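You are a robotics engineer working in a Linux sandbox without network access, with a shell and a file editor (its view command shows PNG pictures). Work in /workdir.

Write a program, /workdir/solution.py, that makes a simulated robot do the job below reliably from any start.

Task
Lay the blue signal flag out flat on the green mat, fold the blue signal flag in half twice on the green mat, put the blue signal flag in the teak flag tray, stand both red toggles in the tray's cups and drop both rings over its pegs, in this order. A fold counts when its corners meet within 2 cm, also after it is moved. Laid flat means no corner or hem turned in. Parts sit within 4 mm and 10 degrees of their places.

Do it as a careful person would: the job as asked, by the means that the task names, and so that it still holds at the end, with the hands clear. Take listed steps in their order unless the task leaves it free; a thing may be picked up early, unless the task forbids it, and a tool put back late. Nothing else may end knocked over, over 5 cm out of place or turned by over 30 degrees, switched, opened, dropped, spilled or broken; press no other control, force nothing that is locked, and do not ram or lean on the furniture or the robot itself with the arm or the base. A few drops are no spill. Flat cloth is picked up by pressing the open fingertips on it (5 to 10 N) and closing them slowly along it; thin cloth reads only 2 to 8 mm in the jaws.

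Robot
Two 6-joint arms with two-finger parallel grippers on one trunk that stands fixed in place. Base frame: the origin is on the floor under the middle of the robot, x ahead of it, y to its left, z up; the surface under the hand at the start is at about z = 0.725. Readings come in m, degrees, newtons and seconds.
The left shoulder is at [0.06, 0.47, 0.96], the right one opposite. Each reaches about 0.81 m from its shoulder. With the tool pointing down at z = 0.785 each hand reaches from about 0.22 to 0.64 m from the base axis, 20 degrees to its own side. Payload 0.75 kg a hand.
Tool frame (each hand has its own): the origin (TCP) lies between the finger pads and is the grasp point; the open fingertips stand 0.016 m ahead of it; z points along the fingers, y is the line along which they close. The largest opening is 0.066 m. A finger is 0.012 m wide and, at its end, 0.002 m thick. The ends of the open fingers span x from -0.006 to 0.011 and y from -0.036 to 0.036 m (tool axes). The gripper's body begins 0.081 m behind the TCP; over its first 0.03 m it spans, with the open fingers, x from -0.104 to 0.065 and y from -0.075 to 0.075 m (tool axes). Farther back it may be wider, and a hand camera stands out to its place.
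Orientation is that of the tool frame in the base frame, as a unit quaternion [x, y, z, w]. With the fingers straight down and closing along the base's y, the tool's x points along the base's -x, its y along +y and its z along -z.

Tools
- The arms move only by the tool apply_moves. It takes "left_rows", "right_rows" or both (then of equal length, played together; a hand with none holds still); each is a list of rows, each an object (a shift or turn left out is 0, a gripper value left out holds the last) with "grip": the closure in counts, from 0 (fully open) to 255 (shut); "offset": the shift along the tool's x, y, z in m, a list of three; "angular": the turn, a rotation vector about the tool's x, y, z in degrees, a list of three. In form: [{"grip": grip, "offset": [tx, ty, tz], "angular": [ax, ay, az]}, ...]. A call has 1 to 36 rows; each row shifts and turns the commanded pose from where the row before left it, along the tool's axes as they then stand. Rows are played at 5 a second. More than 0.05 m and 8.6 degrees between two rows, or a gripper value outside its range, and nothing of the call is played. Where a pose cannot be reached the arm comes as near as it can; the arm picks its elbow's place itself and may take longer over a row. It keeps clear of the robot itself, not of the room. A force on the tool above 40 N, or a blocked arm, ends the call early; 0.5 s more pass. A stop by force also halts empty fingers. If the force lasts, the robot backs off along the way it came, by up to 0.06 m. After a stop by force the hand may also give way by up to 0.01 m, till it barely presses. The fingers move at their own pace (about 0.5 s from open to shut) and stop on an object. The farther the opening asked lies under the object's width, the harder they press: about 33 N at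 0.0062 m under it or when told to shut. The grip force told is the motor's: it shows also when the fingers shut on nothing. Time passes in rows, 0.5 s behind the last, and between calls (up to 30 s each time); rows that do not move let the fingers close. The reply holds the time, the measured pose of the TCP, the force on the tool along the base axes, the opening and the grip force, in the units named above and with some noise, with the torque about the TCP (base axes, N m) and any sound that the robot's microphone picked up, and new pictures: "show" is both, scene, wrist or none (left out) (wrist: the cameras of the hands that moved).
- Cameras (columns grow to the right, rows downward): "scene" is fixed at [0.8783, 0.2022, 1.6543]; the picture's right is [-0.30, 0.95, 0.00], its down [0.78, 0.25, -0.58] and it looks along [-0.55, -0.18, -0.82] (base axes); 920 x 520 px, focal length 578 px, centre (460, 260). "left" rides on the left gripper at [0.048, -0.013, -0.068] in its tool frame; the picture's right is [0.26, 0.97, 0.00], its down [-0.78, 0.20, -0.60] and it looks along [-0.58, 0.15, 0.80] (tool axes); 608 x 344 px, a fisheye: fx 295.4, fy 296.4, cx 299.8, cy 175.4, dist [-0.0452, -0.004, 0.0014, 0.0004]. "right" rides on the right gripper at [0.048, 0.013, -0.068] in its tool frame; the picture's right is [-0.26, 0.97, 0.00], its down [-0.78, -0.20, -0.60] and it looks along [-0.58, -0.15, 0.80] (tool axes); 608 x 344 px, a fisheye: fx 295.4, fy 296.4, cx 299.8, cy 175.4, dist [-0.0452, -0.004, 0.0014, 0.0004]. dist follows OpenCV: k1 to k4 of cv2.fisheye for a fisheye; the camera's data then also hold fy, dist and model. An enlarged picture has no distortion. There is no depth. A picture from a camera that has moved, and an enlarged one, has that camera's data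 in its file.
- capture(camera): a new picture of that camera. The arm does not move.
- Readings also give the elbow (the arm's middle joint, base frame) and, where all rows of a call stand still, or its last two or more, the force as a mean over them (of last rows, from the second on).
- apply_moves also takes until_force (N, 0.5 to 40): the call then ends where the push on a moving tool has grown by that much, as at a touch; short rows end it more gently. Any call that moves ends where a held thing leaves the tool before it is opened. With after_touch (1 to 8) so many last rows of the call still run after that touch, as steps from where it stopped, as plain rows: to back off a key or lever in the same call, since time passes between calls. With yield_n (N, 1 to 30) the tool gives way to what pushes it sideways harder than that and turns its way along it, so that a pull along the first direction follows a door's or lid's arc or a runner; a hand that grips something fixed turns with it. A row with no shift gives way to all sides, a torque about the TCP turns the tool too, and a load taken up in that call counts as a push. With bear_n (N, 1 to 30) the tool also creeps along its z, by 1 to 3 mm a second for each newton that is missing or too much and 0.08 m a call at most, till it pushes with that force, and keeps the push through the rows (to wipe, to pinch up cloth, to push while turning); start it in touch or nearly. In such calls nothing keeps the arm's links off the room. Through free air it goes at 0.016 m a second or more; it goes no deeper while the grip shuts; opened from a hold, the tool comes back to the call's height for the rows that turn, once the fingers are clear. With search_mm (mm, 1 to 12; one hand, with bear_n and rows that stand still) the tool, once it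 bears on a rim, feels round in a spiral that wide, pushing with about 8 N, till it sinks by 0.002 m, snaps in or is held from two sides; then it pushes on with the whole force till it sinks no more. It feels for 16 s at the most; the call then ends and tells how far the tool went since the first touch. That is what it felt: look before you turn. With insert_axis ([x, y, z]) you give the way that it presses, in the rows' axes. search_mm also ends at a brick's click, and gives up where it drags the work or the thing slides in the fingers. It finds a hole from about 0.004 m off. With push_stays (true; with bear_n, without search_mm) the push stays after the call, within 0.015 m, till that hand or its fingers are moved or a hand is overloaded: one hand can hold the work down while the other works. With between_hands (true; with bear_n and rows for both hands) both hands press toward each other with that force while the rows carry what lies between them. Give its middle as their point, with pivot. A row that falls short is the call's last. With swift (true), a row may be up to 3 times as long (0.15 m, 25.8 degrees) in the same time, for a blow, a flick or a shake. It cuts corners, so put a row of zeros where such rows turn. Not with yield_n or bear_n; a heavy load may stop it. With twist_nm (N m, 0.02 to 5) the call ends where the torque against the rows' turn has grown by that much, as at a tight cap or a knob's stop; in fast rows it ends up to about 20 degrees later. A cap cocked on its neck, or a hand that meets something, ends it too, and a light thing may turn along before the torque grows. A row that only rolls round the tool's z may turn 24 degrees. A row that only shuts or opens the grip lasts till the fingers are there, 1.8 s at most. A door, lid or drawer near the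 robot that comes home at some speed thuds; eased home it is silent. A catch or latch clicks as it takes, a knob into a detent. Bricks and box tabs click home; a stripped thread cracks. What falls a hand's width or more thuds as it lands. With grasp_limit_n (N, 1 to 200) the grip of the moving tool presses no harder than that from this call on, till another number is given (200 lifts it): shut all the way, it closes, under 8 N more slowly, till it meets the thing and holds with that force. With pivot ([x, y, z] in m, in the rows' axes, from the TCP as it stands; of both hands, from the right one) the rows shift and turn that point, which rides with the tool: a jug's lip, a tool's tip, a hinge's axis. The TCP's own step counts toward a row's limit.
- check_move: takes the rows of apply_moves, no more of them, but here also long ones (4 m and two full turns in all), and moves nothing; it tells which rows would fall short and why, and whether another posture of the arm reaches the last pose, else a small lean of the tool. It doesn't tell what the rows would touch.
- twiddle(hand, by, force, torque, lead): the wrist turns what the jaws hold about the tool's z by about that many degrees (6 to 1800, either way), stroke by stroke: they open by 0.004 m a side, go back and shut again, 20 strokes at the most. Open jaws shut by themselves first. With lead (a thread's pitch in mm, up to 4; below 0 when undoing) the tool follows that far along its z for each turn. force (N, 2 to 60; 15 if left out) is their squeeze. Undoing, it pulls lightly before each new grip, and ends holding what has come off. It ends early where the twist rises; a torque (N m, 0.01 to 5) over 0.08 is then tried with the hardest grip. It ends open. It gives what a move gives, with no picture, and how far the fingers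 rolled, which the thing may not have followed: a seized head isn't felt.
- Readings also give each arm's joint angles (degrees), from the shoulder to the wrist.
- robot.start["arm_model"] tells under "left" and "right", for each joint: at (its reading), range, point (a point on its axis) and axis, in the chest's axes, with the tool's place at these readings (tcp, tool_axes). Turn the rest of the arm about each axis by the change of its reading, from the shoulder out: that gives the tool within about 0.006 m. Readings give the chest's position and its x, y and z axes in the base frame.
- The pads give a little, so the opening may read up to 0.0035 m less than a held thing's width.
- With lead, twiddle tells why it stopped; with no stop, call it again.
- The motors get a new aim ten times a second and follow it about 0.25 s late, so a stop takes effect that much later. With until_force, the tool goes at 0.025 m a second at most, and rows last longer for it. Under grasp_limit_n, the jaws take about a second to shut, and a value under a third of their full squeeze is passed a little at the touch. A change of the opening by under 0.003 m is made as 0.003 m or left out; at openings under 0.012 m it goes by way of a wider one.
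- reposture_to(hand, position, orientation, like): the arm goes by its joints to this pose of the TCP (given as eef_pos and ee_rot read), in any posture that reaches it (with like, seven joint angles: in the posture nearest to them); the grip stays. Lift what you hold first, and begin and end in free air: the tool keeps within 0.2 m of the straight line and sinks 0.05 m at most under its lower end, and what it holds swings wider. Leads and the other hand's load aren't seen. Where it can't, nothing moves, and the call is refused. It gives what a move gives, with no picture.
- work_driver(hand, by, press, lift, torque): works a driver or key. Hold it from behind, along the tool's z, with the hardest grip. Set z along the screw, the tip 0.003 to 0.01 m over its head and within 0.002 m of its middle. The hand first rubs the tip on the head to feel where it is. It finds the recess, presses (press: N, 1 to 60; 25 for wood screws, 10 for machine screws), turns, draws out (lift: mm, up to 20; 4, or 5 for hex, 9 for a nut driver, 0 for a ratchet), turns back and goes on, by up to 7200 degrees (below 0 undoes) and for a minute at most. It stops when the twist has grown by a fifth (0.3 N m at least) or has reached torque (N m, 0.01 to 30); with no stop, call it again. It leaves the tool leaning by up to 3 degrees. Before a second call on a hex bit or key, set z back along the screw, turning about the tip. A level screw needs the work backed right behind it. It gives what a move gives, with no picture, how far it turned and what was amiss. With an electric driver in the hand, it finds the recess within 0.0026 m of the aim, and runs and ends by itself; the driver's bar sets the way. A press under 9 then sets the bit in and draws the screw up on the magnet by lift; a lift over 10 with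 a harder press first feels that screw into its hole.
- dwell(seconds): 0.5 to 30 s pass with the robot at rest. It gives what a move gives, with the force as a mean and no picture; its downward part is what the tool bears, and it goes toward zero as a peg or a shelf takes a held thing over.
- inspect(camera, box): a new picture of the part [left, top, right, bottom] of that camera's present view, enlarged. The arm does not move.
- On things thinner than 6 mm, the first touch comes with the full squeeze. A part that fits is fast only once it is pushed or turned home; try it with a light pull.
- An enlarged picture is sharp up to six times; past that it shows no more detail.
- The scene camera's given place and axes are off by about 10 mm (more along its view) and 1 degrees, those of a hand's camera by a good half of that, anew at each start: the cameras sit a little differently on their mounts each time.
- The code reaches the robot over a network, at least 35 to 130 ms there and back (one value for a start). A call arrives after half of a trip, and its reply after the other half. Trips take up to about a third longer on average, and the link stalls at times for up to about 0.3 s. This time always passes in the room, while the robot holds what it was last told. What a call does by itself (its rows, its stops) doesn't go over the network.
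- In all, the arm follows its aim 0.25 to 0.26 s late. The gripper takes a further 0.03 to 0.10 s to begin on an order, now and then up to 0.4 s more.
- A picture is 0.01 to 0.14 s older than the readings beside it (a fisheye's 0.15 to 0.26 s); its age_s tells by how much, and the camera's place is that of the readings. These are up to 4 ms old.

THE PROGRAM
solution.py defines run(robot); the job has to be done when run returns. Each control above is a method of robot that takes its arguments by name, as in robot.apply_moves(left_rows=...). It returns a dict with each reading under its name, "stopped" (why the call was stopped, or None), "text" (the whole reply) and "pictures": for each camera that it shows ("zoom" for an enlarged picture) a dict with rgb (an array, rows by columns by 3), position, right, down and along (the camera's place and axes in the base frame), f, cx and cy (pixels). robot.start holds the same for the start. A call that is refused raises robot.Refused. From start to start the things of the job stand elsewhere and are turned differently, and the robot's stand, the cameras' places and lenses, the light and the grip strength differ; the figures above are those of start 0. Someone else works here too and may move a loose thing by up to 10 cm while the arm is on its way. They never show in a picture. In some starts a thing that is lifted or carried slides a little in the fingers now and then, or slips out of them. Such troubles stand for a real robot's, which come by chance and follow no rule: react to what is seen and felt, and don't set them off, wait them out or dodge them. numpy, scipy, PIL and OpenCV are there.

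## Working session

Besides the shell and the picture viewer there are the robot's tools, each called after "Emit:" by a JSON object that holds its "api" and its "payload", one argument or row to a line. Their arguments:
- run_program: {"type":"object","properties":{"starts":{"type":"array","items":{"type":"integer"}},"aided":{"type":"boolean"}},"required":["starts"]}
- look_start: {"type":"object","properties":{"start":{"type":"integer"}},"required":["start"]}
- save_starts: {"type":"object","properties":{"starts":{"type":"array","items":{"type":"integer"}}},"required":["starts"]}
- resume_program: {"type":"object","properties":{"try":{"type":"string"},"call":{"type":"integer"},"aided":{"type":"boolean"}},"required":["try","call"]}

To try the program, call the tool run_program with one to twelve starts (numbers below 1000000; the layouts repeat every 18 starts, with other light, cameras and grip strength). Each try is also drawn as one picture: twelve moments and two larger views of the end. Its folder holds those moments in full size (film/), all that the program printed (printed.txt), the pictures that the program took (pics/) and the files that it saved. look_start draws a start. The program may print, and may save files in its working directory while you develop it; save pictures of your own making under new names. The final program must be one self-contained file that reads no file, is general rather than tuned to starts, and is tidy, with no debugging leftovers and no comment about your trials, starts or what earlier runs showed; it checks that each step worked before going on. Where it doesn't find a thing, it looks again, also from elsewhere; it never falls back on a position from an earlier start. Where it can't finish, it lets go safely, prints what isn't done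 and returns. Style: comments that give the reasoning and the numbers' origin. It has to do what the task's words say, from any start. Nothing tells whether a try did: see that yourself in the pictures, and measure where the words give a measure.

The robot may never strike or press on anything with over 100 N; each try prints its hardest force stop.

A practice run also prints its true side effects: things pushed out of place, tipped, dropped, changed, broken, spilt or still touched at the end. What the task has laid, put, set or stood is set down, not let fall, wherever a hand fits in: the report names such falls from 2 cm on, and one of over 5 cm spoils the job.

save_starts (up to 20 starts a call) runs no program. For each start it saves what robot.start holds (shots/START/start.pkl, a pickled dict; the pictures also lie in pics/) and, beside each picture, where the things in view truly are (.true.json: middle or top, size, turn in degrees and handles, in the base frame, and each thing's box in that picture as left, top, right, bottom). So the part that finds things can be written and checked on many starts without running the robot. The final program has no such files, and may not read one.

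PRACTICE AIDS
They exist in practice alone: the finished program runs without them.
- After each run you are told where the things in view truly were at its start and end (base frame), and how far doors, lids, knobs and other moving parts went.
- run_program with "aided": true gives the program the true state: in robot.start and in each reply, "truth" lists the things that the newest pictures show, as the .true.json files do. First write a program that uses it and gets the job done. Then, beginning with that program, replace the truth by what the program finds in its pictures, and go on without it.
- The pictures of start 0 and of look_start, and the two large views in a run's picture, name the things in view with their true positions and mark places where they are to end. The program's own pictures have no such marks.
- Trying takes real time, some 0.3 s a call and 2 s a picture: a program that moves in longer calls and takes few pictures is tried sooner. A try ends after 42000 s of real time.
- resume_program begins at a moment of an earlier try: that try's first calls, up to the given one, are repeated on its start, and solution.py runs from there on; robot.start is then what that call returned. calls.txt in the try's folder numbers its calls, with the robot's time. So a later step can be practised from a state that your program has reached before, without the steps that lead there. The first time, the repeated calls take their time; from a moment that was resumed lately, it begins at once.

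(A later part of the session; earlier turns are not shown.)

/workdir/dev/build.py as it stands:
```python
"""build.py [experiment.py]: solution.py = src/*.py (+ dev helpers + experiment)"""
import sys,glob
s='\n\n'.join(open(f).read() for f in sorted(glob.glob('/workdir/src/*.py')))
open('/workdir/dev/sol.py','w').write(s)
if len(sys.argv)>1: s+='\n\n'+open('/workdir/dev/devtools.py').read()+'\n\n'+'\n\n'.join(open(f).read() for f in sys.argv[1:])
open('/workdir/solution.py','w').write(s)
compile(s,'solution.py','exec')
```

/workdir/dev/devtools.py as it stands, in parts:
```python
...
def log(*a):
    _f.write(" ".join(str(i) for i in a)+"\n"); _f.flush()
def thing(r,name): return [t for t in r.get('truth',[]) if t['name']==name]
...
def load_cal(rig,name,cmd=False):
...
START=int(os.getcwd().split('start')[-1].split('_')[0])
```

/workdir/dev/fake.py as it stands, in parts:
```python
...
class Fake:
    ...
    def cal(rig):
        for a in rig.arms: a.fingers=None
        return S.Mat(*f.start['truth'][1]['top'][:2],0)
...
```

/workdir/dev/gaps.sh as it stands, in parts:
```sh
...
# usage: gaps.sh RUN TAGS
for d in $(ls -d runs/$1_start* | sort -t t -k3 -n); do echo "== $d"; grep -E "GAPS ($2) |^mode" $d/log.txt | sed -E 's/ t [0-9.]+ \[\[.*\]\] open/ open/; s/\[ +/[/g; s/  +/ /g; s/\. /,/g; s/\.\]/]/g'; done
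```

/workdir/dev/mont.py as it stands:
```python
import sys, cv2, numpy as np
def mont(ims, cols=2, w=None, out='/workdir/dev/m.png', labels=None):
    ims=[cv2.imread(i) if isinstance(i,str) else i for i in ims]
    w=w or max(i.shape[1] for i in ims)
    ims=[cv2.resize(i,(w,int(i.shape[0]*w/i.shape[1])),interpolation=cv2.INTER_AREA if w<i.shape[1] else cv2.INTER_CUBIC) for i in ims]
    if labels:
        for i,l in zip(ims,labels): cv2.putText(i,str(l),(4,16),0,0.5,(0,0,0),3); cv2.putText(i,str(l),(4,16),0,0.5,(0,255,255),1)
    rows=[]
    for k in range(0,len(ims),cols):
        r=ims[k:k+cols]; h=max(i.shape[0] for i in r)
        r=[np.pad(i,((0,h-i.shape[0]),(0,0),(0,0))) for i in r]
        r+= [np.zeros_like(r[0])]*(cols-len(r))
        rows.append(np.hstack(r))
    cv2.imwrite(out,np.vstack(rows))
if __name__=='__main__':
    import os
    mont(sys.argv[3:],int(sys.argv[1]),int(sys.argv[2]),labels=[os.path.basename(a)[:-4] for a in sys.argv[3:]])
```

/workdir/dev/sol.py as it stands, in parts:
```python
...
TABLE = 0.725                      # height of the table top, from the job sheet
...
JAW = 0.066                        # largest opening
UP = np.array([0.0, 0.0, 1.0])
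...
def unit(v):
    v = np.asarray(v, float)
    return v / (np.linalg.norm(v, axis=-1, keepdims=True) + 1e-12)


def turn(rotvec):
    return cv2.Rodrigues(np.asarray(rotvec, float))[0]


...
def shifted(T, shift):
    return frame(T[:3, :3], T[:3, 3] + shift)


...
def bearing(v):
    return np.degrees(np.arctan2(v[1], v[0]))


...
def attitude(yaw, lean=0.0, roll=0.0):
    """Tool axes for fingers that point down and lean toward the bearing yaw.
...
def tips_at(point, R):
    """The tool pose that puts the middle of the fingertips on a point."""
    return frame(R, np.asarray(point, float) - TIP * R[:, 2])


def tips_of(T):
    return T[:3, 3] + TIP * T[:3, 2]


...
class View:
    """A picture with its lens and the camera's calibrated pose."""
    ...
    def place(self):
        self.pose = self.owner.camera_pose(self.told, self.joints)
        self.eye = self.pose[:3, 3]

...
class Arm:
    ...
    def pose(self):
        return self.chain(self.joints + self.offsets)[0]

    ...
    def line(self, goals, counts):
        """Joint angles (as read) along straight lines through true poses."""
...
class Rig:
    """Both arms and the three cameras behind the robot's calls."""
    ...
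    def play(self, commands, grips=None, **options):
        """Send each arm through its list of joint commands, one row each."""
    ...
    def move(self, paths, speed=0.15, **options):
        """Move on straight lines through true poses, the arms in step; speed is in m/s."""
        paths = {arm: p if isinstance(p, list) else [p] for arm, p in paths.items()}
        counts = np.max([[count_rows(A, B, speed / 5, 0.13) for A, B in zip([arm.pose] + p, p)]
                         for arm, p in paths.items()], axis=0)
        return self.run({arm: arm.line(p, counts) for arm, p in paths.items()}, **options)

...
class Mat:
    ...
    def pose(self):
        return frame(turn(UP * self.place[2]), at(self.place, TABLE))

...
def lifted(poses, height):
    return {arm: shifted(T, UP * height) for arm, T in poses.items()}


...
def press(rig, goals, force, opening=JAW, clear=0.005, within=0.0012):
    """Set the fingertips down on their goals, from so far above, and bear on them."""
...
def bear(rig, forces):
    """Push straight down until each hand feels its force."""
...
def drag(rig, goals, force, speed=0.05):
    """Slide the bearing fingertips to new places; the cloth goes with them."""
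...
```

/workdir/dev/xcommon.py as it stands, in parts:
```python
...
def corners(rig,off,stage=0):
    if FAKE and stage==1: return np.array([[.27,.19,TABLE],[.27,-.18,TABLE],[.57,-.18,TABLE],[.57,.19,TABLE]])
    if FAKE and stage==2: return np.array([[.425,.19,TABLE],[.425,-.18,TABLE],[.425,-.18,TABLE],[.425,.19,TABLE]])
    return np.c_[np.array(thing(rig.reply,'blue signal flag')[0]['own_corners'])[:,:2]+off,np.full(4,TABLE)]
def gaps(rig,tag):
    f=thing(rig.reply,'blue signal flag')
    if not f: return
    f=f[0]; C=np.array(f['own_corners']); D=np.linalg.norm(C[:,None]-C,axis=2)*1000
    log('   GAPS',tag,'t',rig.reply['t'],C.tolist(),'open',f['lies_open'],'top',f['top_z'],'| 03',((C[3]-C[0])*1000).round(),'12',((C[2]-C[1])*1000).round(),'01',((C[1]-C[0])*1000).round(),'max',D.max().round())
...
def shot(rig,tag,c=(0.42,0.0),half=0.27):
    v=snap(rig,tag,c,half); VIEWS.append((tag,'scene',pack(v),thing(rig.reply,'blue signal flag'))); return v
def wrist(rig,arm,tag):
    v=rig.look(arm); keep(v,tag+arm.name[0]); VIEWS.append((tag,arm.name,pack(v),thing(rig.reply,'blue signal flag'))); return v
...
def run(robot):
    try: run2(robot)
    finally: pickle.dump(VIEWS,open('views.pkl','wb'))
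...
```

```bash
cd /workdir; for r in 009 010; do for s in 0 18 36 54 72 90 108 126 144 162 180 198; do echo "$r $s: $(grep -E '^shut' runs/${r}_start$s/log.txt | sed -E 's/shut +([lr]) t[0-9.]+ tip \[ ?([-0-9.]+) .* w ([0-9.]+) .*/\1:\2:\3/' | tr '\n' ' ')"; done; done; grep -E "^drag" runs/011_start*/log.txt | cut -c1-150 | head -8; ls runs/011_start0 runs/011_start0/film; head -20 runs/011_start0/calls.txt | cut -c1-250; python3 dev/mont.py 3 600 $(for s in 0 54 72 90 108 144 162 180 198; do ls runs/011_start$s/s*fold1.jpg; done)
```

```text
009 0: l:0.4025:0.0015 r:0.4051:0.0017 l:0.3923:0.0021 r:0.2848:0.0021 r:0.3047:0.0023 
009 18: l:0.4135:0.002 r:0.3965:0.002 l:0.3855:0.0053 r:0.2821:0.0 r:0.3564:0.0 
009 36: l:0.406:0.0017 r:0.4017:0.0017 l:0.3767:0.002 r:0.2813:0.0075 r:0.3653:0.002 
009 54: l:0.4033:0.0019 r:0.3969:0.0019 l:0.3852:0.0019 r:0.2804:0.0 r:0.3618:0.007 
009 72: l:0.3982:0.0015 r:0.4007:0.0019 l:0.3845:0.0502 r:0.2819:0.0528 r:0.3069:0.0023 
009 90: l:0.4065:0.0016 r:0.4083:0.0016 l:0.3874:0.0019 r:0.2856:0.0019 r:0.3:0.0 
009 108: l:0.4162:0.0018 r:0.3928:0.0018 l:0.3835:0.0 r:0.2686:0.0 r:0.3537:0.0 
009 126: l:0.4032:0.0016 r:0.4042:0.0016 l:0.3908:0.0504 r:0.285:0.0488 r:0.3496:0.0076 
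009 144: l:0.4088:0.0018 r:0.398:0.0014 l:0.2809:0.0 r:0.3869:0.0018 r:0.3272:0.0076 
009 162: l:0.4011:0.0018 r:0.3924:0.0018 l:0.2892:0.0022 r:0.3972:0.002 r:0.3079:0.0026 
009 180: l:0.4149:0.0019 r:0.392:0.0019 l:0.281:0.0019 r:0.3883:0.0019 r:0.2939:0.0378 
009 198: l:0.406:0.0016 r:0.4011:0.0016 l:0.2971:0.0022 r:0.4037:0.002 r:0.3056:0.0067 
010 0: l:0.4192:0.0017 r:0.4229:0.0019 l:0.3861:0.0017 r:0.2795:0.0 
010 18: l:0.4211:0.0017 r:0.4207:0.0018 l:0.38:0.0017 r:0.2774:0.002 
010 36: l:0.4269:0.0 r:0.4201:0.0017 l:0.4047:0.0 r:0.3847:0.0023 
010 54: l:0.4197:0.0015 r:0.419:0.0015 l:0.382:0.0019 r:0.2883:0.0022 
010 72: l:0.4177:0.0015 r:0.4201:0.0015 l:0.4026:0.0023 r:0.2979:0.0023 
010 90: l:0.4189:0.0016 r:0.4195:0.0016 l:0.3844:0.0022 r:0.2797:0.0019 
010 108: l:0.4203:0.0015 r:0.4218:0.0 l:0.4083:0.0024 r:0.4296:0.0 
010 126: l:0.419:0.0016 r:0.421:0.0016 l:0.2733:0.0 r:0.378:0.0 
010 144: l:0.4396:0.0018 r:0.4232:0.0018 l:0.2461:0.0 r:0.3921:0.0 
010 162: l:0.4208:0.0018 r:0.4194:0.0015 l:0.2891:0.002 r:0.3959:0.002 
010 180: l:0.424:0.0019 r:0.421:0.0 l:0.3948:0.0024 r:0.4242:0.0 
010 198: l:0.4223:0.0016 r:0.4236:0.0016 l:0.2857:0.0018 r:0.3839:0.0019 
runs/011_start0/log.txt:drag     l t25.1 tip [0.404  0.175  0.7263] err [-1.  -1.   1.3] F [ 3.9 -5.5  7.5] w 0.0659 0.1 
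runs/011_start0/log.txt:drag     r t25.1 tip [ 0.4037 -0.1578  0.726 ] err [-1.3 -1.7  1. ] F [3.8 5.2 6.6] w 0.0659 0.0 
runs/011_start108/log.txt:drag     l t34.4 tip [0.4013 0.1812 0.726 ] err [-3.7  3.2  1. ] F [ 3.7 -4.5  4.5] w 0.066 0.1 
runs/011_start108/log.txt:drag     r t34.4 tip [ 0.404  -0.1631  0.7257] err [-1.  -5.   0.7] F [5.3 5.5 6. ] w 0.0658 0.1 
runs/011_start126/log.txt:drag     l t10.1 tip [0.4038 0.18   0.7269] err [-1.2  2.9  1.9] F [ 4.3 -5.3  4.9] w 0.066 0.1 
runs/011_start126/log.txt:drag     r t10.1 tip [ 0.4033 -0.1592  0.7258] err [-1.7 -3.2  0.8] F [3.8 6.  7.1] w 0.066 0.0 
runs/011_start144/log.txt:drag     l t12.3 tip [0.4022 0.1822 0.7265] err [-2.8  2.9  1.5] F [ 4.5 -4.5  7.4] w 0.0659 0.0 
runs/011_start144/log.txt:drag     r t12.3 tip [ 0.4031 -0.1578  0.7254] err [-1.9 -0.9  0.4] F [5.1 5.6 8. ] w 0.0659 0.1 
runs/011_start0:
calls.txt
film
film.png
log.txt
pics
printed.txt
s01_ridger.jpg
s02_flat.jpg
s03_fold1.jpg
s04_fold2r.jpg
solution.py
views.pkl

runs/011_start0/film:
00_0s.png
01_5s.png
02_18s.png
03_23s.png
04_29s.png
05_40s.png
06_46s.png
07_59s.png
08_65s.png
09_72s.png
10_82s.png
11_82s.png
1 3.4 s apply_moves
2 4.2 s apply_moves
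3 5.4 s apply_moves
4 6.5 s apply_moves
5 7.6 s apply_moves
6 8.8 s apply_moves
7 9.8 s apply_moves
8 9.8 s capture
9 11.8 s apply_moves
10 13.2 s apply_moves
11 17.6 s apply_moves
12 18.6 s apply_moves
13 19.8 s apply_moves
14 20.6 s apply_moves
15 21.8 s apply_moves
16 22.9 s apply_moves
17 25.1 s apply_moves
18 26.3 s apply_moves
19 27.6 s apply_moves
20 27.7 s inspect
```

View /workdir/dev/m.png

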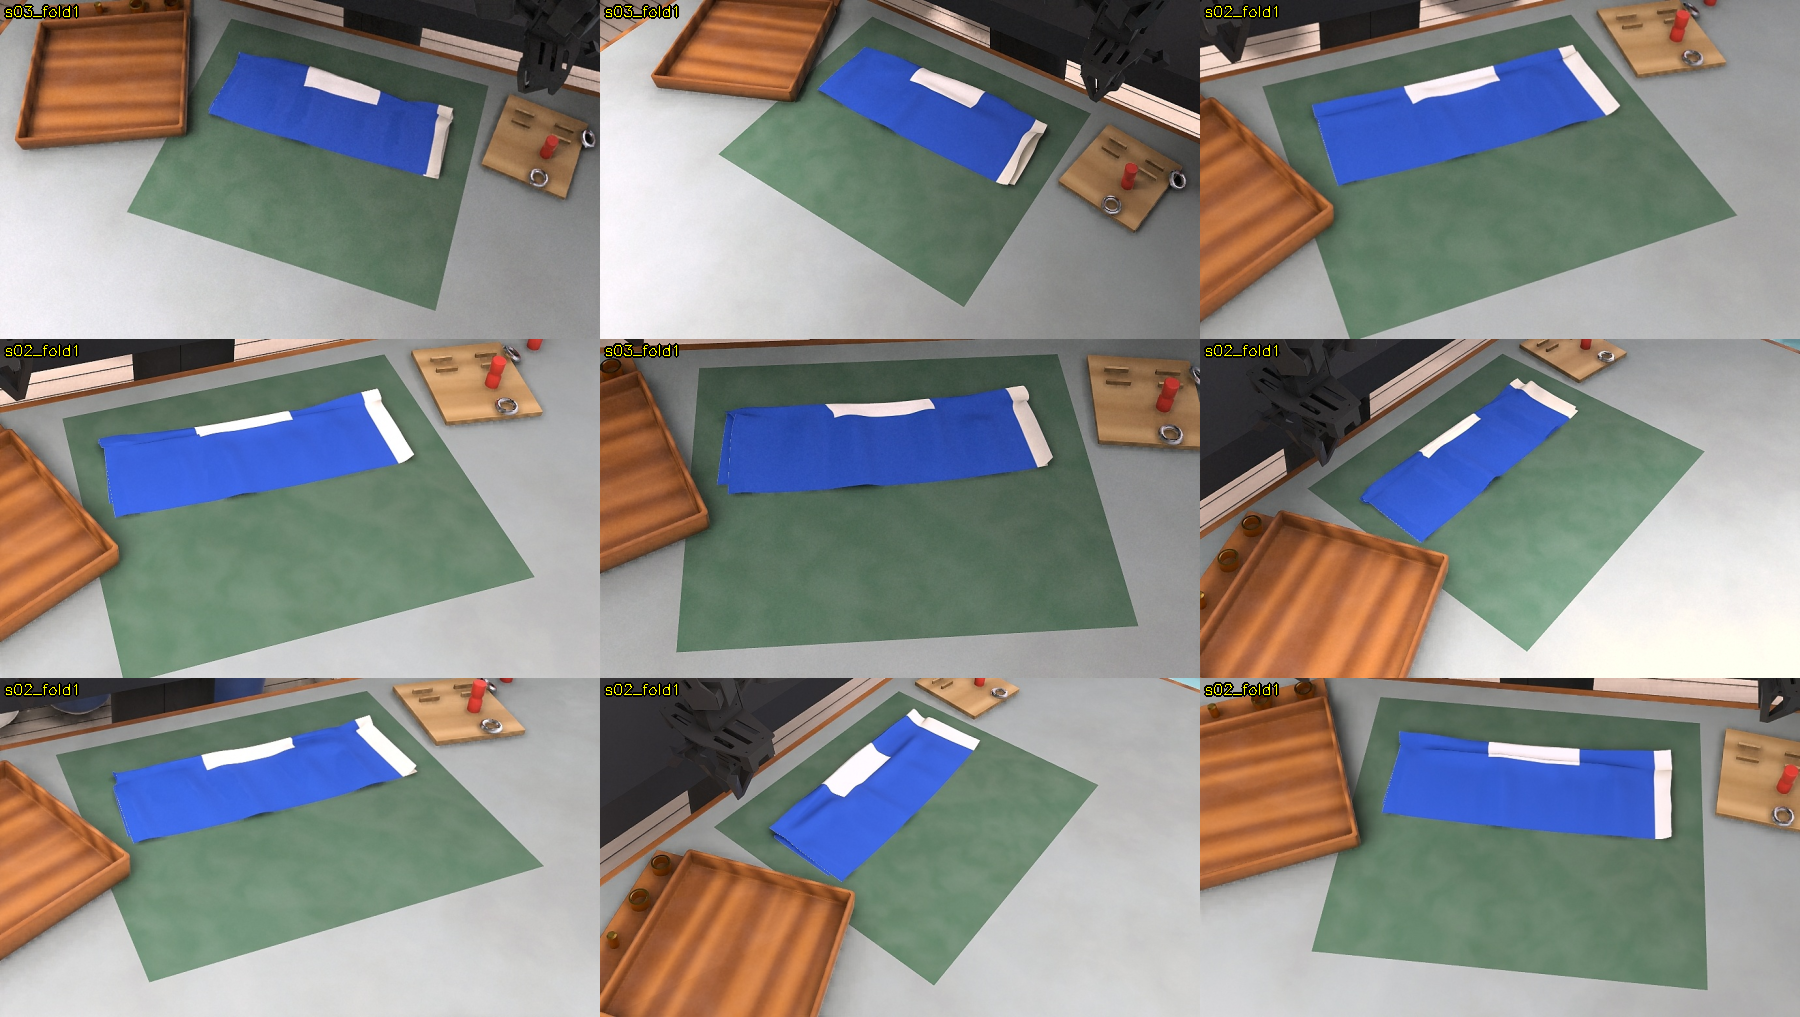

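```bash
cd /workdir; cat > dev/x9.py <<'EOF'
def roll_of(a): return np.degrees(np.arcsin(a.pose[2,1]))
def rolled(T,r):
    """same tips, jaw line tilted to r degrees"""
    ax=unit(np.cross(T[:3,1],UP)); return tips_at(tips_of(T),turn(ax*np.radians(r-np.degrees(np.arcsin(T[2,1]))))@T[:3,:3])
def rock(rig,rolls,F,rows=2):
    rig.run({a:a.line([rolled(a.pose,r)],[rows]) for a,r in rolls.items()},rest=1,push={a:-UP*F for a in rolls})
def st(rig): return ' | '.join(f"{a.name[0]} roll {roll_of(a):.2f} z {(tips_of(a.pose)[2]-TABLE)*1000:.2f} x {tips_of(a.pose)[0]*1000:.1f} F {a.force[0]:.1f} {a.force[2]:.1f} T {rig.reply[a.name+'_wrist_torque'][1]:.2f} w {a.width}" for a in rig.arms)
def flatten(rig,mat,off):
    L,R=rig.arms
    C=corners(rig,off); my=mat.place[1]
    eL=unit(C[3]-C[0]); eR=unit(C[2]-C[1]); s=0.135; F=6
    pL=C[0]+s*eL+0.012*np.cross(eL,UP); pR=C[1]+s*eR-0.02*np.cross(eR,UP)
    G={L:tips_at(pL,attitude(bearing(eL)-90,10)),R:tips_at(pR,attitude(bearing(eR)+90,10))}
    rig.move(lifted(G,0.08),0.22)
    press(rig,G,F,within=0.004)
    iL=(tips_of(L.pose)-C[0])@np.cross(eL,UP); iR=-(tips_of(R.pose)-C[1])@np.cross(eR,UP)
    def spread(W): return {L:tips_at([0.42-0.15+s,my+W/2-iL,TABLE],attitude(-90,10)),R:tips_at([0.42-0.15+s,my-W/2+iR,TABLE],attitude(90,10))}
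    drag(rig,spread(0.366),F); gaps(rig,'drag')
    let_up(rig,rig.arms); gaps(rig,'FLAT')
def let_up(rig,arms):
    rig.run({a:[a.joints]*2 for a in arms},push={a:-UP*1.0 for a in arms})
    rig.move({a:[shifted(a.pose,UP*0.004),shifted(a.pose,UP*0.008),shifted(a.pose,UP*0.035)] for a in arms},0.1)
def run2(robot):
    rig=Rig(robot); L,R=rig.arms
    mat=load_cal(rig,f'/workdir/runs/010_start{START}/cal.pkl'); rig.scene_view=View(robot.start['pictures']['scene'],rig.scene)
    off=mat.place[:2]-thing(robot.start,'green mat')[0]['top'][:2]
    flatten(rig,mat,off)
    rng=np.random.default_rng(START)
    for k,dx in enumerate([0,-0.06,0.06,-0.03,0.03,-0.09,0.0]):
        C=corners(rig,off,1); mL=(C[0]+C[3])/2; mR=(C[1]+C[2])/2; u=unit(mL-mR); way=np.cross(UP,u)
        G={L:tips_at(mL-0.02*u-dx*way,attitude(bearing(-u),10)),R:tips_at(mR+0.02*u-dx*way,attitude(bearing(u),10))}
        F=[5,8,11][(V+k)%3]; slow=(V//3+k)%2; vfit=k%2==0
        want={a:rng.choice([-1.2,-0.6,0,0.6,1.2]) for a in rig.arms}
        log('CYCLE',k,'F',F,'slow',slow,'want',list(want.values()))
        press(rig,G,F,within=0.004); log('  S bear',st(rig))
        if vfit:
            d={}
            for r in (2.0,-2.0):
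                rock(rig,{a:r for a in rig.arms},F); log('  S rock',st(rig))
                for a in rig.arms: d.setdefault(a,[]).append((np.radians(roll_of(a)),tips_of(a.pose)[2]))
            log('  S V',[round(np.degrees((p[0][0]+p[1][0])/2-(p[0][1]-p[1][1])/0.068),2) for p in d.values()])
        rock(rig,want,F); log('  S set',st(rig))
        C0=corners(rig,off,1)
        W=[0.06,0.054,0.048,0.042,0.036,0.03,0.024,0.018,0,0] if slow else [0.052,0.04,0.028,0.016,0,0]
        rig.play({a:[a.command]*len(W) for a in rig.arms},{a:[255*(1-w/JAW) for w in W] for a in rig.arms})
        log('  S shut',st(rig),rig.reply['stopped'] or ''); C1=corners(rig,off,1)
        log('  S draw',((C1-C0)[:,0]*1000).round()[[0,3,1,2]])
        if k<2: wrist(rig,L,'shut'); wrist(rig,R,'shut')
        W=[0.014,0.028,0.04,0.052,0.066]
        for _ in range(3):
            W=[w for w in W if w>min(a.width for a in rig.arms)+0.003]
            if not W: break
            if rig.reply['stopped']:
                for a in rig.arms: a.push=np.zeros(3)
                bear(rig,{a:F for a in rig.arms})
            rig.play({a:[a.command]*len(W) for a in rig.arms},{a:[255*(1-w/JAW) for w in W] for a in rig.arms})
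        let_up(rig,rig.arms); C2=corners(rig,off,1)
        log('  S left',((C2-C0)[:,0]*1000).round()[[0,3,1,2]]); gaps(rig,'undone')
    rig.move({a:shifted(a.pose,[0.0,a.side*0.1,0.08]) for a in rig.arms},0.2); shot(rig,'end')
EOF
python3 dev/build.py dev/xcommon.py dev/x9.py; cat dev/fake.py; python3 dev/fake.py 18 2>&1 | tail -5; grep -E "CYCLE|  S " /tmp/fake_start18/log.txt | head -12
```

```text
"""A kinematic stand-in for syntax/reach checks: replays pictures, moves perfectly."""
import pickle,sys,os,numpy as np,json
from scipy.spatial.transform import Rotation as Rot
class Fake:
    class Refused(Exception): pass
    def __init__(s,start):
        s.start=pickle.load(open(f'/workdir/shots/{start}/start.pkl','rb')); s.start['truth']=json.load(open(f'/workdir/shots/{start}/pics/000_scene.true.json'))['things']; s.r=dict(s.start)
    def apply_moves(s,**k):
        r=dict(s.r)
        for h in('left','right'):
            p=np.array(r[h+'_eef_pos']);R=Rot.from_quat(r[h+'_ee_rot']);rows=k.get(h+'_rows',[]); assert len(rows)<=36
            for w in rows:
                assert np.linalg.norm(w['offset'])<=0.05*(3 if k.get('swift') else 1) and np.linalg.norm(w['angular'])<=8.6*(3 if k.get('swift') else 1) and 0<=w.get('grip',0)<=255,w
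                p=p+R.apply(w['offset']);R=R*Rot.from_rotvec(w['angular'],degrees=True); r['t']+=0.2/len([x for x in k if x.endswith('rows')])
                a=s.arms[h]; q,ok=a.solve(s.S.frame(R.as_matrix(),p),np.radians(r[h+'_joint angles'])[a.real]); 
                if not ok: print('unreachable',h,p)
                J=np.zeros(7);J[a.real]=np.degrees(q);r[h+'_joint angles']=J
                if 'grip' in w: r[h+'_grip_width']=0.066*(1-w['grip']/255)
            r[h+'_eef_pos']=p;r[h+'_ee_rot']=R.as_quat()
        r['t']+=0.5; s.r=r; return r
    def capture(s,camera): return s.r
    def inspect(s,camera,box): return {'pictures':{'zoom':s.start['pictures'][camera]}}
if __name__=='__main__':
    st=int(sys.argv[1]); d=f'/tmp/fake_start{st}'; os.makedirs(d,exist_ok=True); os.chdir(d); sys.path.insert(0,'/workdir')
    import solution as S
    f=Fake(st%18); f.S=S; f.arms={h:S.Arm(h,f.start) for h in('left','right')}
    def cal(rig):
        for a in rig.arms: a.fingers=None
        return S.Mat(*f.start['truth'][1]['top'][:2],0)
    S.FAKE=True; S.calibrate=cal; S.load_cal=lambda rig,*a,**k: cal(rig); S.run(f); print('t',f.r['t'])
t 127.49999999999834
CYCLE 0 F 8 slow 0 want [np.float64(1.2), np.float64(-0.6)]
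  S bear l roll -3.89 z -23.48 x 394.8 F -0.6 0.4 T 0.03 w 0.066 | r roll 3.92 z -24.29 x 394.7 F -0.3 0.4 T 0.00 w 0.066
  S rock l roll 2.18 z -22.96 x 391.1 F -0.6 0.4 T 0.03 w 0.066 | r roll 1.67 z -23.88 x 389.9 F -0.3 0.4 T 0.00 w 0.066
  S rock l roll -3.31 z -32.31 x 385.5 F -0.6 0.4 T 0.03 w 0.066 | r roll -2.17 z -23.38 x 384.6 F -0.3 0.4 T 0.00 w 0.066
  S V [np.float64(-8.44), np.float64(0.17)]
  S set l roll 1.46 z -31.37 x 382.2 F -0.6 0.4 T 0.03 w 0.066 | r roll 0.79 z -32.94 x 377.2 F -0.3 0.4 T 0.00 w 0.066
  S shut l roll 1.46 z -31.37 x 382.2 F -0.6 0.4 T 0.03 w 0.0 | r roll 0.79 z -32.94 x 377.2 F -0.3 0.4 T 0.00 w 0.0 
  S draw [0. 0. 0. 0.]
  S left [0. 0. 0. 0.]
CYCLE 1 F 11 slow 1 want [np.float64(-0.6), np.float64(0.6)]
  S bear l roll -7.51 z -71.51 x 316.8 F -0.6 0.4 T 0.03 w 0.066 | r roll 6.66 z -64.23 x 326.3 F -0.3 0.4 T 0.00 w 0.066
  S set l roll -1.43 z -82.10 x 308.5 F -0.6 0.4 T 0.03 w 0.066 | r roll 1.65 z -72.67 x 319.5 F -0.3 0.4 T 0.00 w 0.066
```

```bash
cd /workdir; ls runs | tail -3; tail -5 solution.py; wc -l solution.py
```

```text
011_start54
011_start72
011_start90
                bear(rig,{a:F for a in rig.arms})
            rig.play({a:[a.command]*len(W) for a in rig.arms},{a:[255*(1-w/JAW) for w in W] for a in rig.arms})
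        let_up(rig,rig.arms); C2=corners(rig,off,1)
        log('  S left',((C2-C0)[:,0]*1000).round()[[0,3,1,2]]); gaps(rig,'undone')
    rig.move({a:shifted(a.pose,[0.0,a.side*0.1,0.08]) for a in rig.arms},0.2); shot(rig,'end')
919 solution.py
```

Emit:
{"api": "run_program", "payload": {
  "starts": [0,18,36,54,72,90,108,126,144,162,180,198],
  "aided": true
}}

```text
start 0: the program ran to its end; ended at 174 s after 107 calls; force stops 0; side effects: none; picture: runs/012_start0/film.png
truly, at the start (base frame, m): blue signal flag middle [0.416, 0.02, 0.732], its own corners [[0.277, 0.141, 0.725], [0.268, -0.113, 0.736], [0.568, -0.105, 0.725], [0.572, 0.09, 0.727]], 63% lying open; green mat top [0.415, 0.005, 0.725], turned -90.0 degrees; teak flag tray inside top [0.408, -0.359, 0.731], turned -66.0 degrees; teak flag tray middle [0.385, -0.369, 0.741], turned -66.0 degrees; flag toggle middle [0.268, 0.445, 0.747], turned 27.0 degrees; halyard ring middle [0.282, 0.4, 0.735], turned -65.0 degrees; flag toggle middle [0.329, 0.341, 0.756], turned -42.0 degrees; halyard ring middle [0.374, 0.336, 0.737], turned -177.0 degrees; toggle board middle [0.314, 0.325, 0.733], turned -98.0 degrees
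truly, at the end (base frame, m): blue signal flag middle [0.412, 0.018, 0.73], its own corners [[0.336, 0.2, 0.725], [0.381, -0.16, 0.725], [0.528, -0.157, 0.725], [0.453, 0.194, 0.735]], 55% lying open; green mat top [0.415, 0.005, 0.725], turned -90.0 degrees; teak flag tray middle [0.385, -0.369, 0.741], turned -66.0 degrees; flag toggle middle [0.268, 0.445, 0.747], turned 27.0 degrees; halyard ring middle [0.282, 0.4, 0.735], turned -65.0 degrees; flag toggle middle [0.329, 0.341, 0.756], turned -42.0 degrees; halyard ring middle [0.374, 0.336, 0.737], turned -177.0 degrees; toggle board middle [0.314, 0.325, 0.733], turned -98.0 degrees

start 18: the program ran to its end; ended at 139 s after 100 calls; force stops 0; side effects: none; picture: runs/012_start18/film.png
truly, at the start (base frame, m): blue signal flag middle [0.416, 0.02, 0.732], its own corners [[0.277, 0.141, 0.725], [0.268, -0.113, 0.736], [0.568, -0.105, 0.725], [0.572, 0.09, 0.727]], 63% lying open; green mat top [0.415, 0.005, 0.725], turned -90.0 degrees; teak flag tray inside top [0.408, -0.359, 0.731], turned -66.0 degrees; teak flag tray middle [0.385, -0.369, 0.741], turned -66.0 degrees; flag toggle middle [0.268, 0.445, 0.747], turned 27.0 degrees; halyard ring middle [0.282, 0.4, 0.735], turned -65.0 degrees; flag toggle middle [0.329, 0.341, 0.756], turned -42.0 degrees; halyard ring middle [0.374, 0.336, 0.737], turned -177.0 degrees; toggle board middle [0.314, 0.325, 0.733], turned -98.0 degrees
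truly, at the end (base frame, m): blue signal flag middle [0.387, 0.005, 0.73], its own corners [[0.332, 0.191, 0.728], [0.327, -0.177, 0.725], [0.469, -0.186, 0.725], [0.478, 0.181, 0.742]], 57% lying open; green mat top [0.415, 0.005, 0.725], turned -90.0 degrees; teak flag tray inside top [0.408, -0.359, 0.731], turned -66.0 degrees; teak flag tray middle [0.385, -0.369, 0.741], turned -66.0 degrees; flag toggle middle [0.268, 0.445, 0.747], turned 27.0 degrees; halyard ring middle [0.282, 0.4, 0.735], turned -65.0 degrees; flag toggle middle [0.329, 0.341, 0.756], turned -42.0 degrees; halyard ring middle [0.374, 0.336, 0.737], turned -177.0 degrees; toggle board middle [0.314, 0.325, 0.733], turned -98.0 degrees

start 36: the program ran to its end; ended at 165 s after 99 calls; force stops 0; side effects: none; picture: runs/012_start36/film.png
truly, at the start (base frame, m): blue signal flag middle [0.416, 0.02, 0.732], its own corners [[0.277, 0.141, 0.725], [0.268, -0.113, 0.736], [0.568, -0.105, 0.725], [0.572, 0.09, 0.727]], 63% lying open; green mat top [0.415, 0.005, 0.725], turned -90.0 degrees; teak flag tray inside top [0.408, -0.359, 0.731], turned -66.0 degrees; teak flag tray middle [0.385, -0.369, 0.741], turned -66.0 degrees; flag toggle middle [0.268, 0.445, 0.747], turned 27.0 degrees; halyard ring middle [0.282, 0.4, 0.735], turned -65.0 degrees; flag toggle middle [0.329, 0.341, 0.756], turned -42.0 degrees; halyard ring middle [0.374, 0.336, 0.737], turned -177.0 degrees; toggle board middle [0.314, 0.325, 0.733], turned -98.0 degrees
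truly, at the end (base frame, m): blue signal flag middle [0.396, -0.003, 0.729], its own corners [[0.326, 0.175, 0.725], [0.326, -0.162, 0.736], [0.449, -0.182, 0.727], [0.453, 0.18, 0.732]], 43% lying open; green mat top [0.415, 0.005, 0.725], turned -90.0 degrees; teak flag tray inside top [0.408, -0.359, 0.731], turned -66.0 degrees; teak flag tray middle [0.385, -0.369, 0.741], turned -66.0 degrees; flag toggle middle [0.268, 0.445, 0.747], turned 27.0 degrees; halyard ring middle [0.282, 0.4, 0.735], turned -65.0 degrees; flag toggle middle [0.329, 0.341, 0.756], turned -42.0 degrees; halyard ring middle [0.374, 0.336, 0.737], turned -177.0 degrees; toggle board middle [0.314, 0.325, 0.733], turned -98.0 degrees

start 54: the program ran to its end; ended at 152 s after 102 calls; force stops 0; side effects: none; picture: runs/012_start54/film.png
truly, at the start (base frame, m): blue signal flag middle [0.416, 0.02, 0.732], its own corners [[0.277, 0.141, 0.725], [0.268, -0.113, 0.736], [0.568, -0.105, 0.725], [0.572, 0.09, 0.727]], 63% lying open; green mat top [0.415, 0.005, 0.725], turned -90.0 degrees; teak flag tray inside top [0.408, -0.359, 0.731], turned -66.0 degrees; teak flag tray middle [0.385, -0.369, 0.741], turned -66.0 degrees; flag toggle middle [0.268, 0.445, 0.747], turned 27.0 degrees; halyard ring middle [0.282, 0.4, 0.735], turned -65.0 degrees; flag toggle middle [0.329, 0.341, 0.756], turned -42.0 degrees; halyard ring middle [0.374, 0.336, 0.737], turned -177.0 degrees; toggle board middle [0.314, 0.325, 0.733], turned -98.0 degrees
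truly, at the end (base frame, m): blue signal flag middle [0.364, 0.012, 0.729], its own corners [[0.323, 0.196, 0.728], [0.277, -0.159, 0.739], [0.396, -0.167, 0.725], [0.446, 0.183, 0.74]], 49% lying open; green mat top [0.415, 0.005, 0.725], turned -90.0 degrees; teak flag tray inside top [0.408, -0.359, 0.731], turned -66.0 degrees; teak flag tray middle [0.385, -0.369, 0.741], turned -66.0 degrees; flag toggle middle [0.268, 0.445, 0.747], turned 27.0 degrees; halyard ring middle [0.282, 0.4, 0.735], turned -65.0 degrees; flag toggle middle [0.329, 0.341, 0.756], turned -42.0 degrees; halyard ring middle [0.374, 0.336, 0.737], turned -177.0 degrees; toggle board middle [0.314, 0.325, 0.733], turned -98.0 degrees

start 72: the program ran to its end; ended at 148 s after 100 calls; force stops 0; side effects: none; picture: runs/012_start72/film.png
truly, at the start (base frame, m): blue signal flag middle [0.416, 0.02, 0.732], its own corners [[0.277, 0.141, 0.725], [0.268, -0.113, 0.736], [0.568, -0.105, 0.725], [0.572, 0.09, 0.727]], 63% lying open; green mat top [0.415, 0.005, 0.725], turned -90.0 degrees; teak flag tray inside top [0.408, -0.359, 0.731], turned -66.0 degrees; teak flag tray middle [0.385, -0.369, 0.741], turned -66.0 degrees; flag toggle middle [0.268, 0.445, 0.747], turned 27.0 degrees; halyard ring middle [0.282, 0.4, 0.735], turned -65.0 degrees; flag toggle middle [0.329, 0.341, 0.756], turned -42.0 degrees; halyard ring middle [0.374, 0.336, 0.737], turned -177.0 degrees; toggle board middle [0.314, 0.325, 0.733], turned -98.0 degrees
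truly, at the end (base frame, m): blue signal flag middle [0.376, 0.004, 0.729], its own corners [[0.329, 0.19, 0.726], [0.305, -0.174, 0.734], [0.434, -0.179, 0.732], [0.475, 0.169, 0.741]], 53% lying open; green mat top [0.415, 0.005, 0.725], turned -90.0 degrees; teak flag tray inside top [0.408, -0.359, 0.731], turned -66.0 degrees; teak flag tray middle [0.385, -0.369, 0.741], turned -66.0 degrees; flag toggle middle [0.268, 0.445, 0.747], turned 27.0 degrees; halyard ring middle [0.282, 0.4, 0.735], turned -65.0 degrees; flag toggle middle [0.329, 0.341, 0.756], turned -42.0 degrees; halyard ring middle [0.374, 0.336, 0.737], turned -177.0 degrees; toggle board middle [0.314, 0.325, 0.733], turned -98.0 degrees

start 90: the program ran to its end; ended at 171 s after 107 calls; force stops 0; side effects: none; picture: runs/012_start90/film.png
truly, at the start (base frame, m): blue signal flag middle [0.416, 0.02, 0.732], its own corners [[0.277, 0.141, 0.725], [0.268, -0.113, 0.736], [0.568, -0.105, 0.725], [0.572, 0.09, 0.727]], 63% lying open; green mat top [0.415, 0.005, 0.725], turned -90.0 degrees; teak flag tray inside top [0.408, -0.359, 0.731], turned -66.0 degrees; teak flag tray middle [0.385, -0.369, 0.741], turned -66.0 degrees; flag toggle middle [0.268, 0.445, 0.747], turned 27.0 degrees; halyard ring middle [0.282, 0.4, 0.735], turned -65.0 degrees; flag toggle middle [0.329, 0.341, 0.756], turned -42.0 degrees; halyard ring middle [0.374, 0.336, 0.737], turned -177.0 degrees; toggle board middle [0.314, 0.325, 0.733], turned -98.0 degrees
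truly, at the end (base frame, m): blue signal flag middle [0.379, 0.002, 0.729], its own corners [[0.315, 0.191, 0.725], [0.315, -0.183, 0.728], [0.458, -0.186, 0.732], [0.462, 0.179, 0.735]], 53% lying open; green mat top [0.415, 0.005, 0.725], turned -90.0 degrees; teak flag tray inside top [0.408, -0.359, 0.731], turned -66.0 degrees; teak flag tray middle [0.385, -0.369, 0.741], turned -66.0 degrees; flag toggle middle [0.268, 0.445, 0.747], turned 27.0 degrees; flag toggle middle [0.329, 0.341, 0.756], turned -42.0 degrees; halyard ring middle [0.374, 0.336, 0.737], turned -177.0 degrees; toggle board middle [0.314, 0.325, 0.733], turned -98.0 degrees

start 108: the program ran to its end; ended at 177 s after 108 calls; force stops 0; side effects: none; picture: runs/012_start108/film.png
truly, at the start (base frame, m): blue signal flag middle [0.416, 0.02, 0.732], its own corners [[0.277, 0.141, 0.725], [0.268, -0.113, 0.736], [0.568, -0.105, 0.725], [0.572, 0.09, 0.727]], 63% lying open; green mat top [0.415, 0.005, 0.725], turned -90.0 degrees; teak flag tray inside top [0.408, -0.359, 0.731], turned -66.0 degrees; teak flag tray middle [0.385, -0.369, 0.741], turned -66.0 degrees; flag toggle middle [0.268, 0.445, 0.747], turned 27.0 degrees; halyard ring middle [0.282, 0.4, 0.735], turned -65.0 degrees; flag toggle middle [0.329, 0.341, 0.756], turned -42.0 degrees; halyard ring middle [0.374, 0.336, 0.737], turned -177.0 degrees; toggle board middle [0.314, 0.325, 0.733], turned -98.0 degrees
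truly, at the end (base frame, m): blue signal flag middle [0.406, 0.021, 0.729], its own corners [[0.289, 0.189, 0.735], [0.351, -0.158, 0.728], [0.508, -0.152, 0.729], [0.467, 0.205, 0.743]], 61% lying open; green mat top [0.415, 0.005, 0.725], turned -90.0 degrees; teak flag tray inside top [0.408, -0.359, 0.731], turned -66.0 degrees; teak flag tray middle [0.385, -0.369, 0.741], turned -66.0 degrees; flag toggle middle [0.268, 0.445, 0.747], turned 27.0 degrees; halyard ring middle [0.282, 0.4, 0.735], turned -65.0 degrees; flag toggle middle [0.329, 0.341, 0.756], turned -42.0 degrees; halyard ring middle [0.374, 0.336, 0.737], turned -177.0 degrees; toggle board middle [0.314, 0.325, 0.733], turned -98.0 degrees

start 126: the program ran to its end; ended at 169 s after 101 calls; force stops 0; side effects: none; picture: runs/012_start126/film.png
truly, at the start (base frame, m): blue signal flag middle [0.416, 0.02, 0.732], its own corners [[0.277, 0.141, 0.725], [0.268, -0.113, 0.736], [0.568, -0.105, 0.725], [0.572, 0.09, 0.727]], 63% lying open; green mat top [0.415, 0.005, 0.725], turned -90.0 degrees; teak flag tray inside top [0.408, -0.359, 0.731], turned -66.0 degrees; teak flag tray middle [0.385, -0.369, 0.741], turned -66.0 degrees; flag toggle middle [0.268, 0.445, 0.747], turned 27.0 degrees; halyard ring middle [0.282, 0.4, 0.735], turned -65.0 degrees; flag toggle middle [0.329, 0.341, 0.756], turned -42.0 degrees; halyard ring middle [0.374, 0.336, 0.737], turned -177.0 degrees; toggle board middle [0.314, 0.325, 0.733], turned -98.0 degrees
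truly, at the end (base frame, m): blue signal flag middle [0.391, 0.003, 0.729], its own corners [[0.304, 0.198, 0.725], [0.325, -0.161, 0.742], [0.483, -0.191, 0.725], [0.479, 0.184, 0.734]], 65% lying open; green mat top [0.415, 0.005, 0.725], turned -90.0 degrees; teak flag tray inside top [0.408, -0.359, 0.731], turned -66.0 degrees; teak flag tray middle [0.385, -0.369, 0.741], turned -66.0 degrees; flag toggle middle [0.268, 0.445, 0.747], turned 27.0 degrees; halyard ring middle [0.282, 0.4, 0.735], turned -65.0 degrees; flag toggle middle [0.329, 0.341, 0.756], turned -42.0 degrees; halyard ring middle [0.374, 0.336, 0.737], turned -177.0 degrees; toggle board middle [0.314, 0.325, 0.733], turned -98.0 degrees

start 144: the program ran to its end; ended at 164 s after 103 calls; force stops 0; side effects: none; picture: runs/012_start144/film.png
truly, at the start (base frame, m): blue signal flag middle [0.416, 0.02, 0.732], its own corners [[0.277, 0.141, 0.725], [0.268, -0.113, 0.736], [0.568, -0.105, 0.725], [0.572, 0.09, 0.727]], 63% lying open; green mat top [0.415, 0.005, 0.725], turned -90.0 degrees; teak flag tray inside top [0.408, -0.359, 0.731], turned -66.0 degrees; teak flag tray middle [0.385, -0.369, 0.741], turned -66.0 degrees; flag toggle middle [0.268, 0.445, 0.747], turned 27.0 degrees; halyard ring middle [0.282, 0.4, 0.735], turned -65.0 degrees; flag toggle middle [0.329, 0.341, 0.756], turned -42.0 degrees; halyard ring middle [0.374, 0.336, 0.737], turned -177.0 degrees; toggle board middle [0.314, 0.325, 0.733], turned -98.0 degrees
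truly, at the end (base frame, m): blue signal flag middle [0.382, 0.005, 0.729], its own corners [[0.321, 0.192, 0.725], [0.31, -0.172, 0.737], [0.455, -0.186, 0.725], [0.462, 0.178, 0.734]], 54% lying open; green mat top [0.415, 0.005, 0.725], turned -90.0 degrees; teak flag tray inside top [0.408, -0.359, 0.731], turned -66.0 degrees; teak flag tray middle [0.385, -0.369, 0.741], turned -66.0 degrees; flag toggle middle [0.268, 0.445, 0.747], turned 27.0 degrees; halyard ring middle [0.282, 0.4, 0.735], turned -65.0 degrees; flag toggle middle [0.329, 0.341, 0.756], turned -42.0 degrees; halyard ring middle [0.374, 0.336, 0.737], turned -177.0 degrees; toggle board middle [0.314, 0.325, 0.733], turned -98.0 degrees

start 162: the program ran to its end; ended at 174 s after 100 calls; force stops 0; side effects: none; picture: runs/012_start162/film.png
truly, at the start (base frame, m): blue signal flag middle [0.416, 0.02, 0.732], its own corners [[0.277, 0.141, 0.725], [0.268, -0.113, 0.736], [0.568, -0.105, 0.725], [0.572, 0.09, 0.727]], 63% lying open; green mat top [0.415, 0.005, 0.725], turned -90.0 degrees; teak flag tray inside top [0.408, -0.359, 0.731], turned -66.0 degrees; teak flag tray middle [0.385, -0.369, 0.741], turned -66.0 degrees; flag toggle middle [0.268, 0.445, 0.747], turned 27.0 degrees; halyard ring middle [0.282, 0.4, 0.735], turned -65.0 degrees; flag toggle middle [0.329, 0.341, 0.756], turned -42.0 degrees; halyard ring middle [0.374, 0.336, 0.737], turned -177.0 degrees; toggle board middle [0.314, 0.325, 0.733], turned -98.0 degrees
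truly, at the end (base frame, m): blue signal flag middle [0.379, 0.005, 0.729], its own corners [[0.31, 0.184, 0.728], [0.333, -0.149, 0.735], [0.457, -0.154, 0.742], [0.45, 0.184, 0.735]], 47% lying open; green mat top [0.415, 0.005, 0.725], turned -90.0 degrees; teak flag tray inside top [0.408, -0.359, 0.731], turned -66.0 degrees; teak flag tray middle [0.385, -0.369, 0.741], turned -66.0 degrees; flag toggle middle [0.268, 0.445, 0.747], turned 27.0 degrees; halyard ring middle [0.282, 0.4, 0.735], turned -65.0 degrees; flag toggle middle [0.329, 0.341, 0.756], turned -42.0 degrees; halyard ring middle [0.374, 0.336, 0.737], turned -177.0 degrees; toggle board middle [0.314, 0.325, 0.733], turned -98.0 degrees

start 180: the program ran to its end; ended at 166 s after 102 calls; force stops 0; side effects: none; picture: runs/012_start180/film.png
truly, at the start (base frame, m): blue signal flag middle [0.416, 0.02, 0.732], its own corners [[0.277, 0.141, 0.725], [0.268, -0.113, 0.736], [0.568, -0.105, 0.725], [0.572, 0.09, 0.727]], 63% lying open; green mat top [0.415, 0.005, 0.725], turned -90.0 degrees; teak flag tray inside top [0.408, -0.359, 0.731], turned -66.0 degrees; teak flag tray middle [0.385, -0.369, 0.741], turned -66.0 degrees; flag toggle middle [0.268, 0.445, 0.747], turned 27.0 degrees; halyard ring middle [0.282, 0.4, 0.735], turned -65.0 degrees; flag toggle middle [0.329, 0.341, 0.756], turned -42.0 degrees; halyard ring middle [0.374, 0.336, 0.737], turned -177.0 degrees; toggle board middle [0.314, 0.325, 0.733], turned -98.0 degrees
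truly, at the end (base frame, m): blue signal flag middle [0.339, 0.014, 0.73], its own corners [[0.235, 0.189, 0.725], [0.318, -0.15, 0.731], [0.437, -0.148, 0.728], [0.367, 0.192, 0.73]], 47% lying open; green mat top [0.415, 0.005, 0.725], turned -90.0 degrees; teak flag tray inside top [0.408, -0.359, 0.731], turned -66.0 degrees; teak flag tray middle [0.385, -0.369, 0.741], turned -66.0 degrees; flag toggle middle [0.268, 0.445, 0.747], turned 27.0 degrees; halyard ring middle [0.282, 0.4, 0.735], turned -65.0 degrees; flag toggle middle [0.329, 0.341, 0.756], turned -42.0 degrees; halyard ring middle [0.374, 0.336, 0.737], turned -177.0 degrees; toggle board middle [0.314, 0.325, 0.733], turned -98.0 degrees

start 198: the program ran to its end; ended at 158 s after 100 calls; force stops 0; side effects: none; picture: runs/012_start198/film.png
truly, at the start (base frame, m): blue signal flag middle [0.416, 0.02, 0.732], its own corners [[0.277, 0.141, 0.725], [0.268, -0.113, 0.736], [0.568, -0.105, 0.725], [0.572, 0.09, 0.727]], 63% lying open; green mat top [0.415, 0.005, 0.725], turned -90.0 degrees; teak flag tray inside top [0.408, -0.359, 0.731], turned -66.0 degrees; teak flag tray middle [0.385, -0.369, 0.741], turned -66.0 degrees; flag toggle middle [0.268, 0.445, 0.747], turned 27.0 degrees; halyard ring middle [0.282, 0.4, 0.735], turned -65.0 degrees; flag toggle middle [0.329, 0.341, 0.756], turned -42.0 degrees; halyard ring middle [0.374, 0.336, 0.737], turned -177.0 degrees; toggle board middle [0.314, 0.325, 0.733], turned -98.0 degrees
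truly, at the end (base frame, m): blue signal flag middle [0.359, 0.003, 0.729], its own corners [[0.264, 0.17, 0.727], [0.33, -0.19, 0.728], [0.465, -0.171, 0.725], [0.391, 0.19, 0.733]], 54% lying open; green mat top [0.415, 0.005, 0.725], turned -90.0 degrees; teak flag tray inside top [0.408, -0.359, 0.731], turned -66.0 degrees; teak flag tray middle [0.385, -0.369, 0.741], turned -66.0 degrees; flag toggle middle [0.268, 0.445, 0.747], turned 27.0 degrees; halyard ring middle [0.282, 0.4, 0.735], turned -65.0 degrees; flag toggle middle [0.329, 0.341, 0.756], turned -42.0 degrees; halyard ring middle [0.374, 0.336, 0.737], turned -177.0 degrees; toggle board middle [0.314, 0.325, 0.733], turned -98.0 degrees
```

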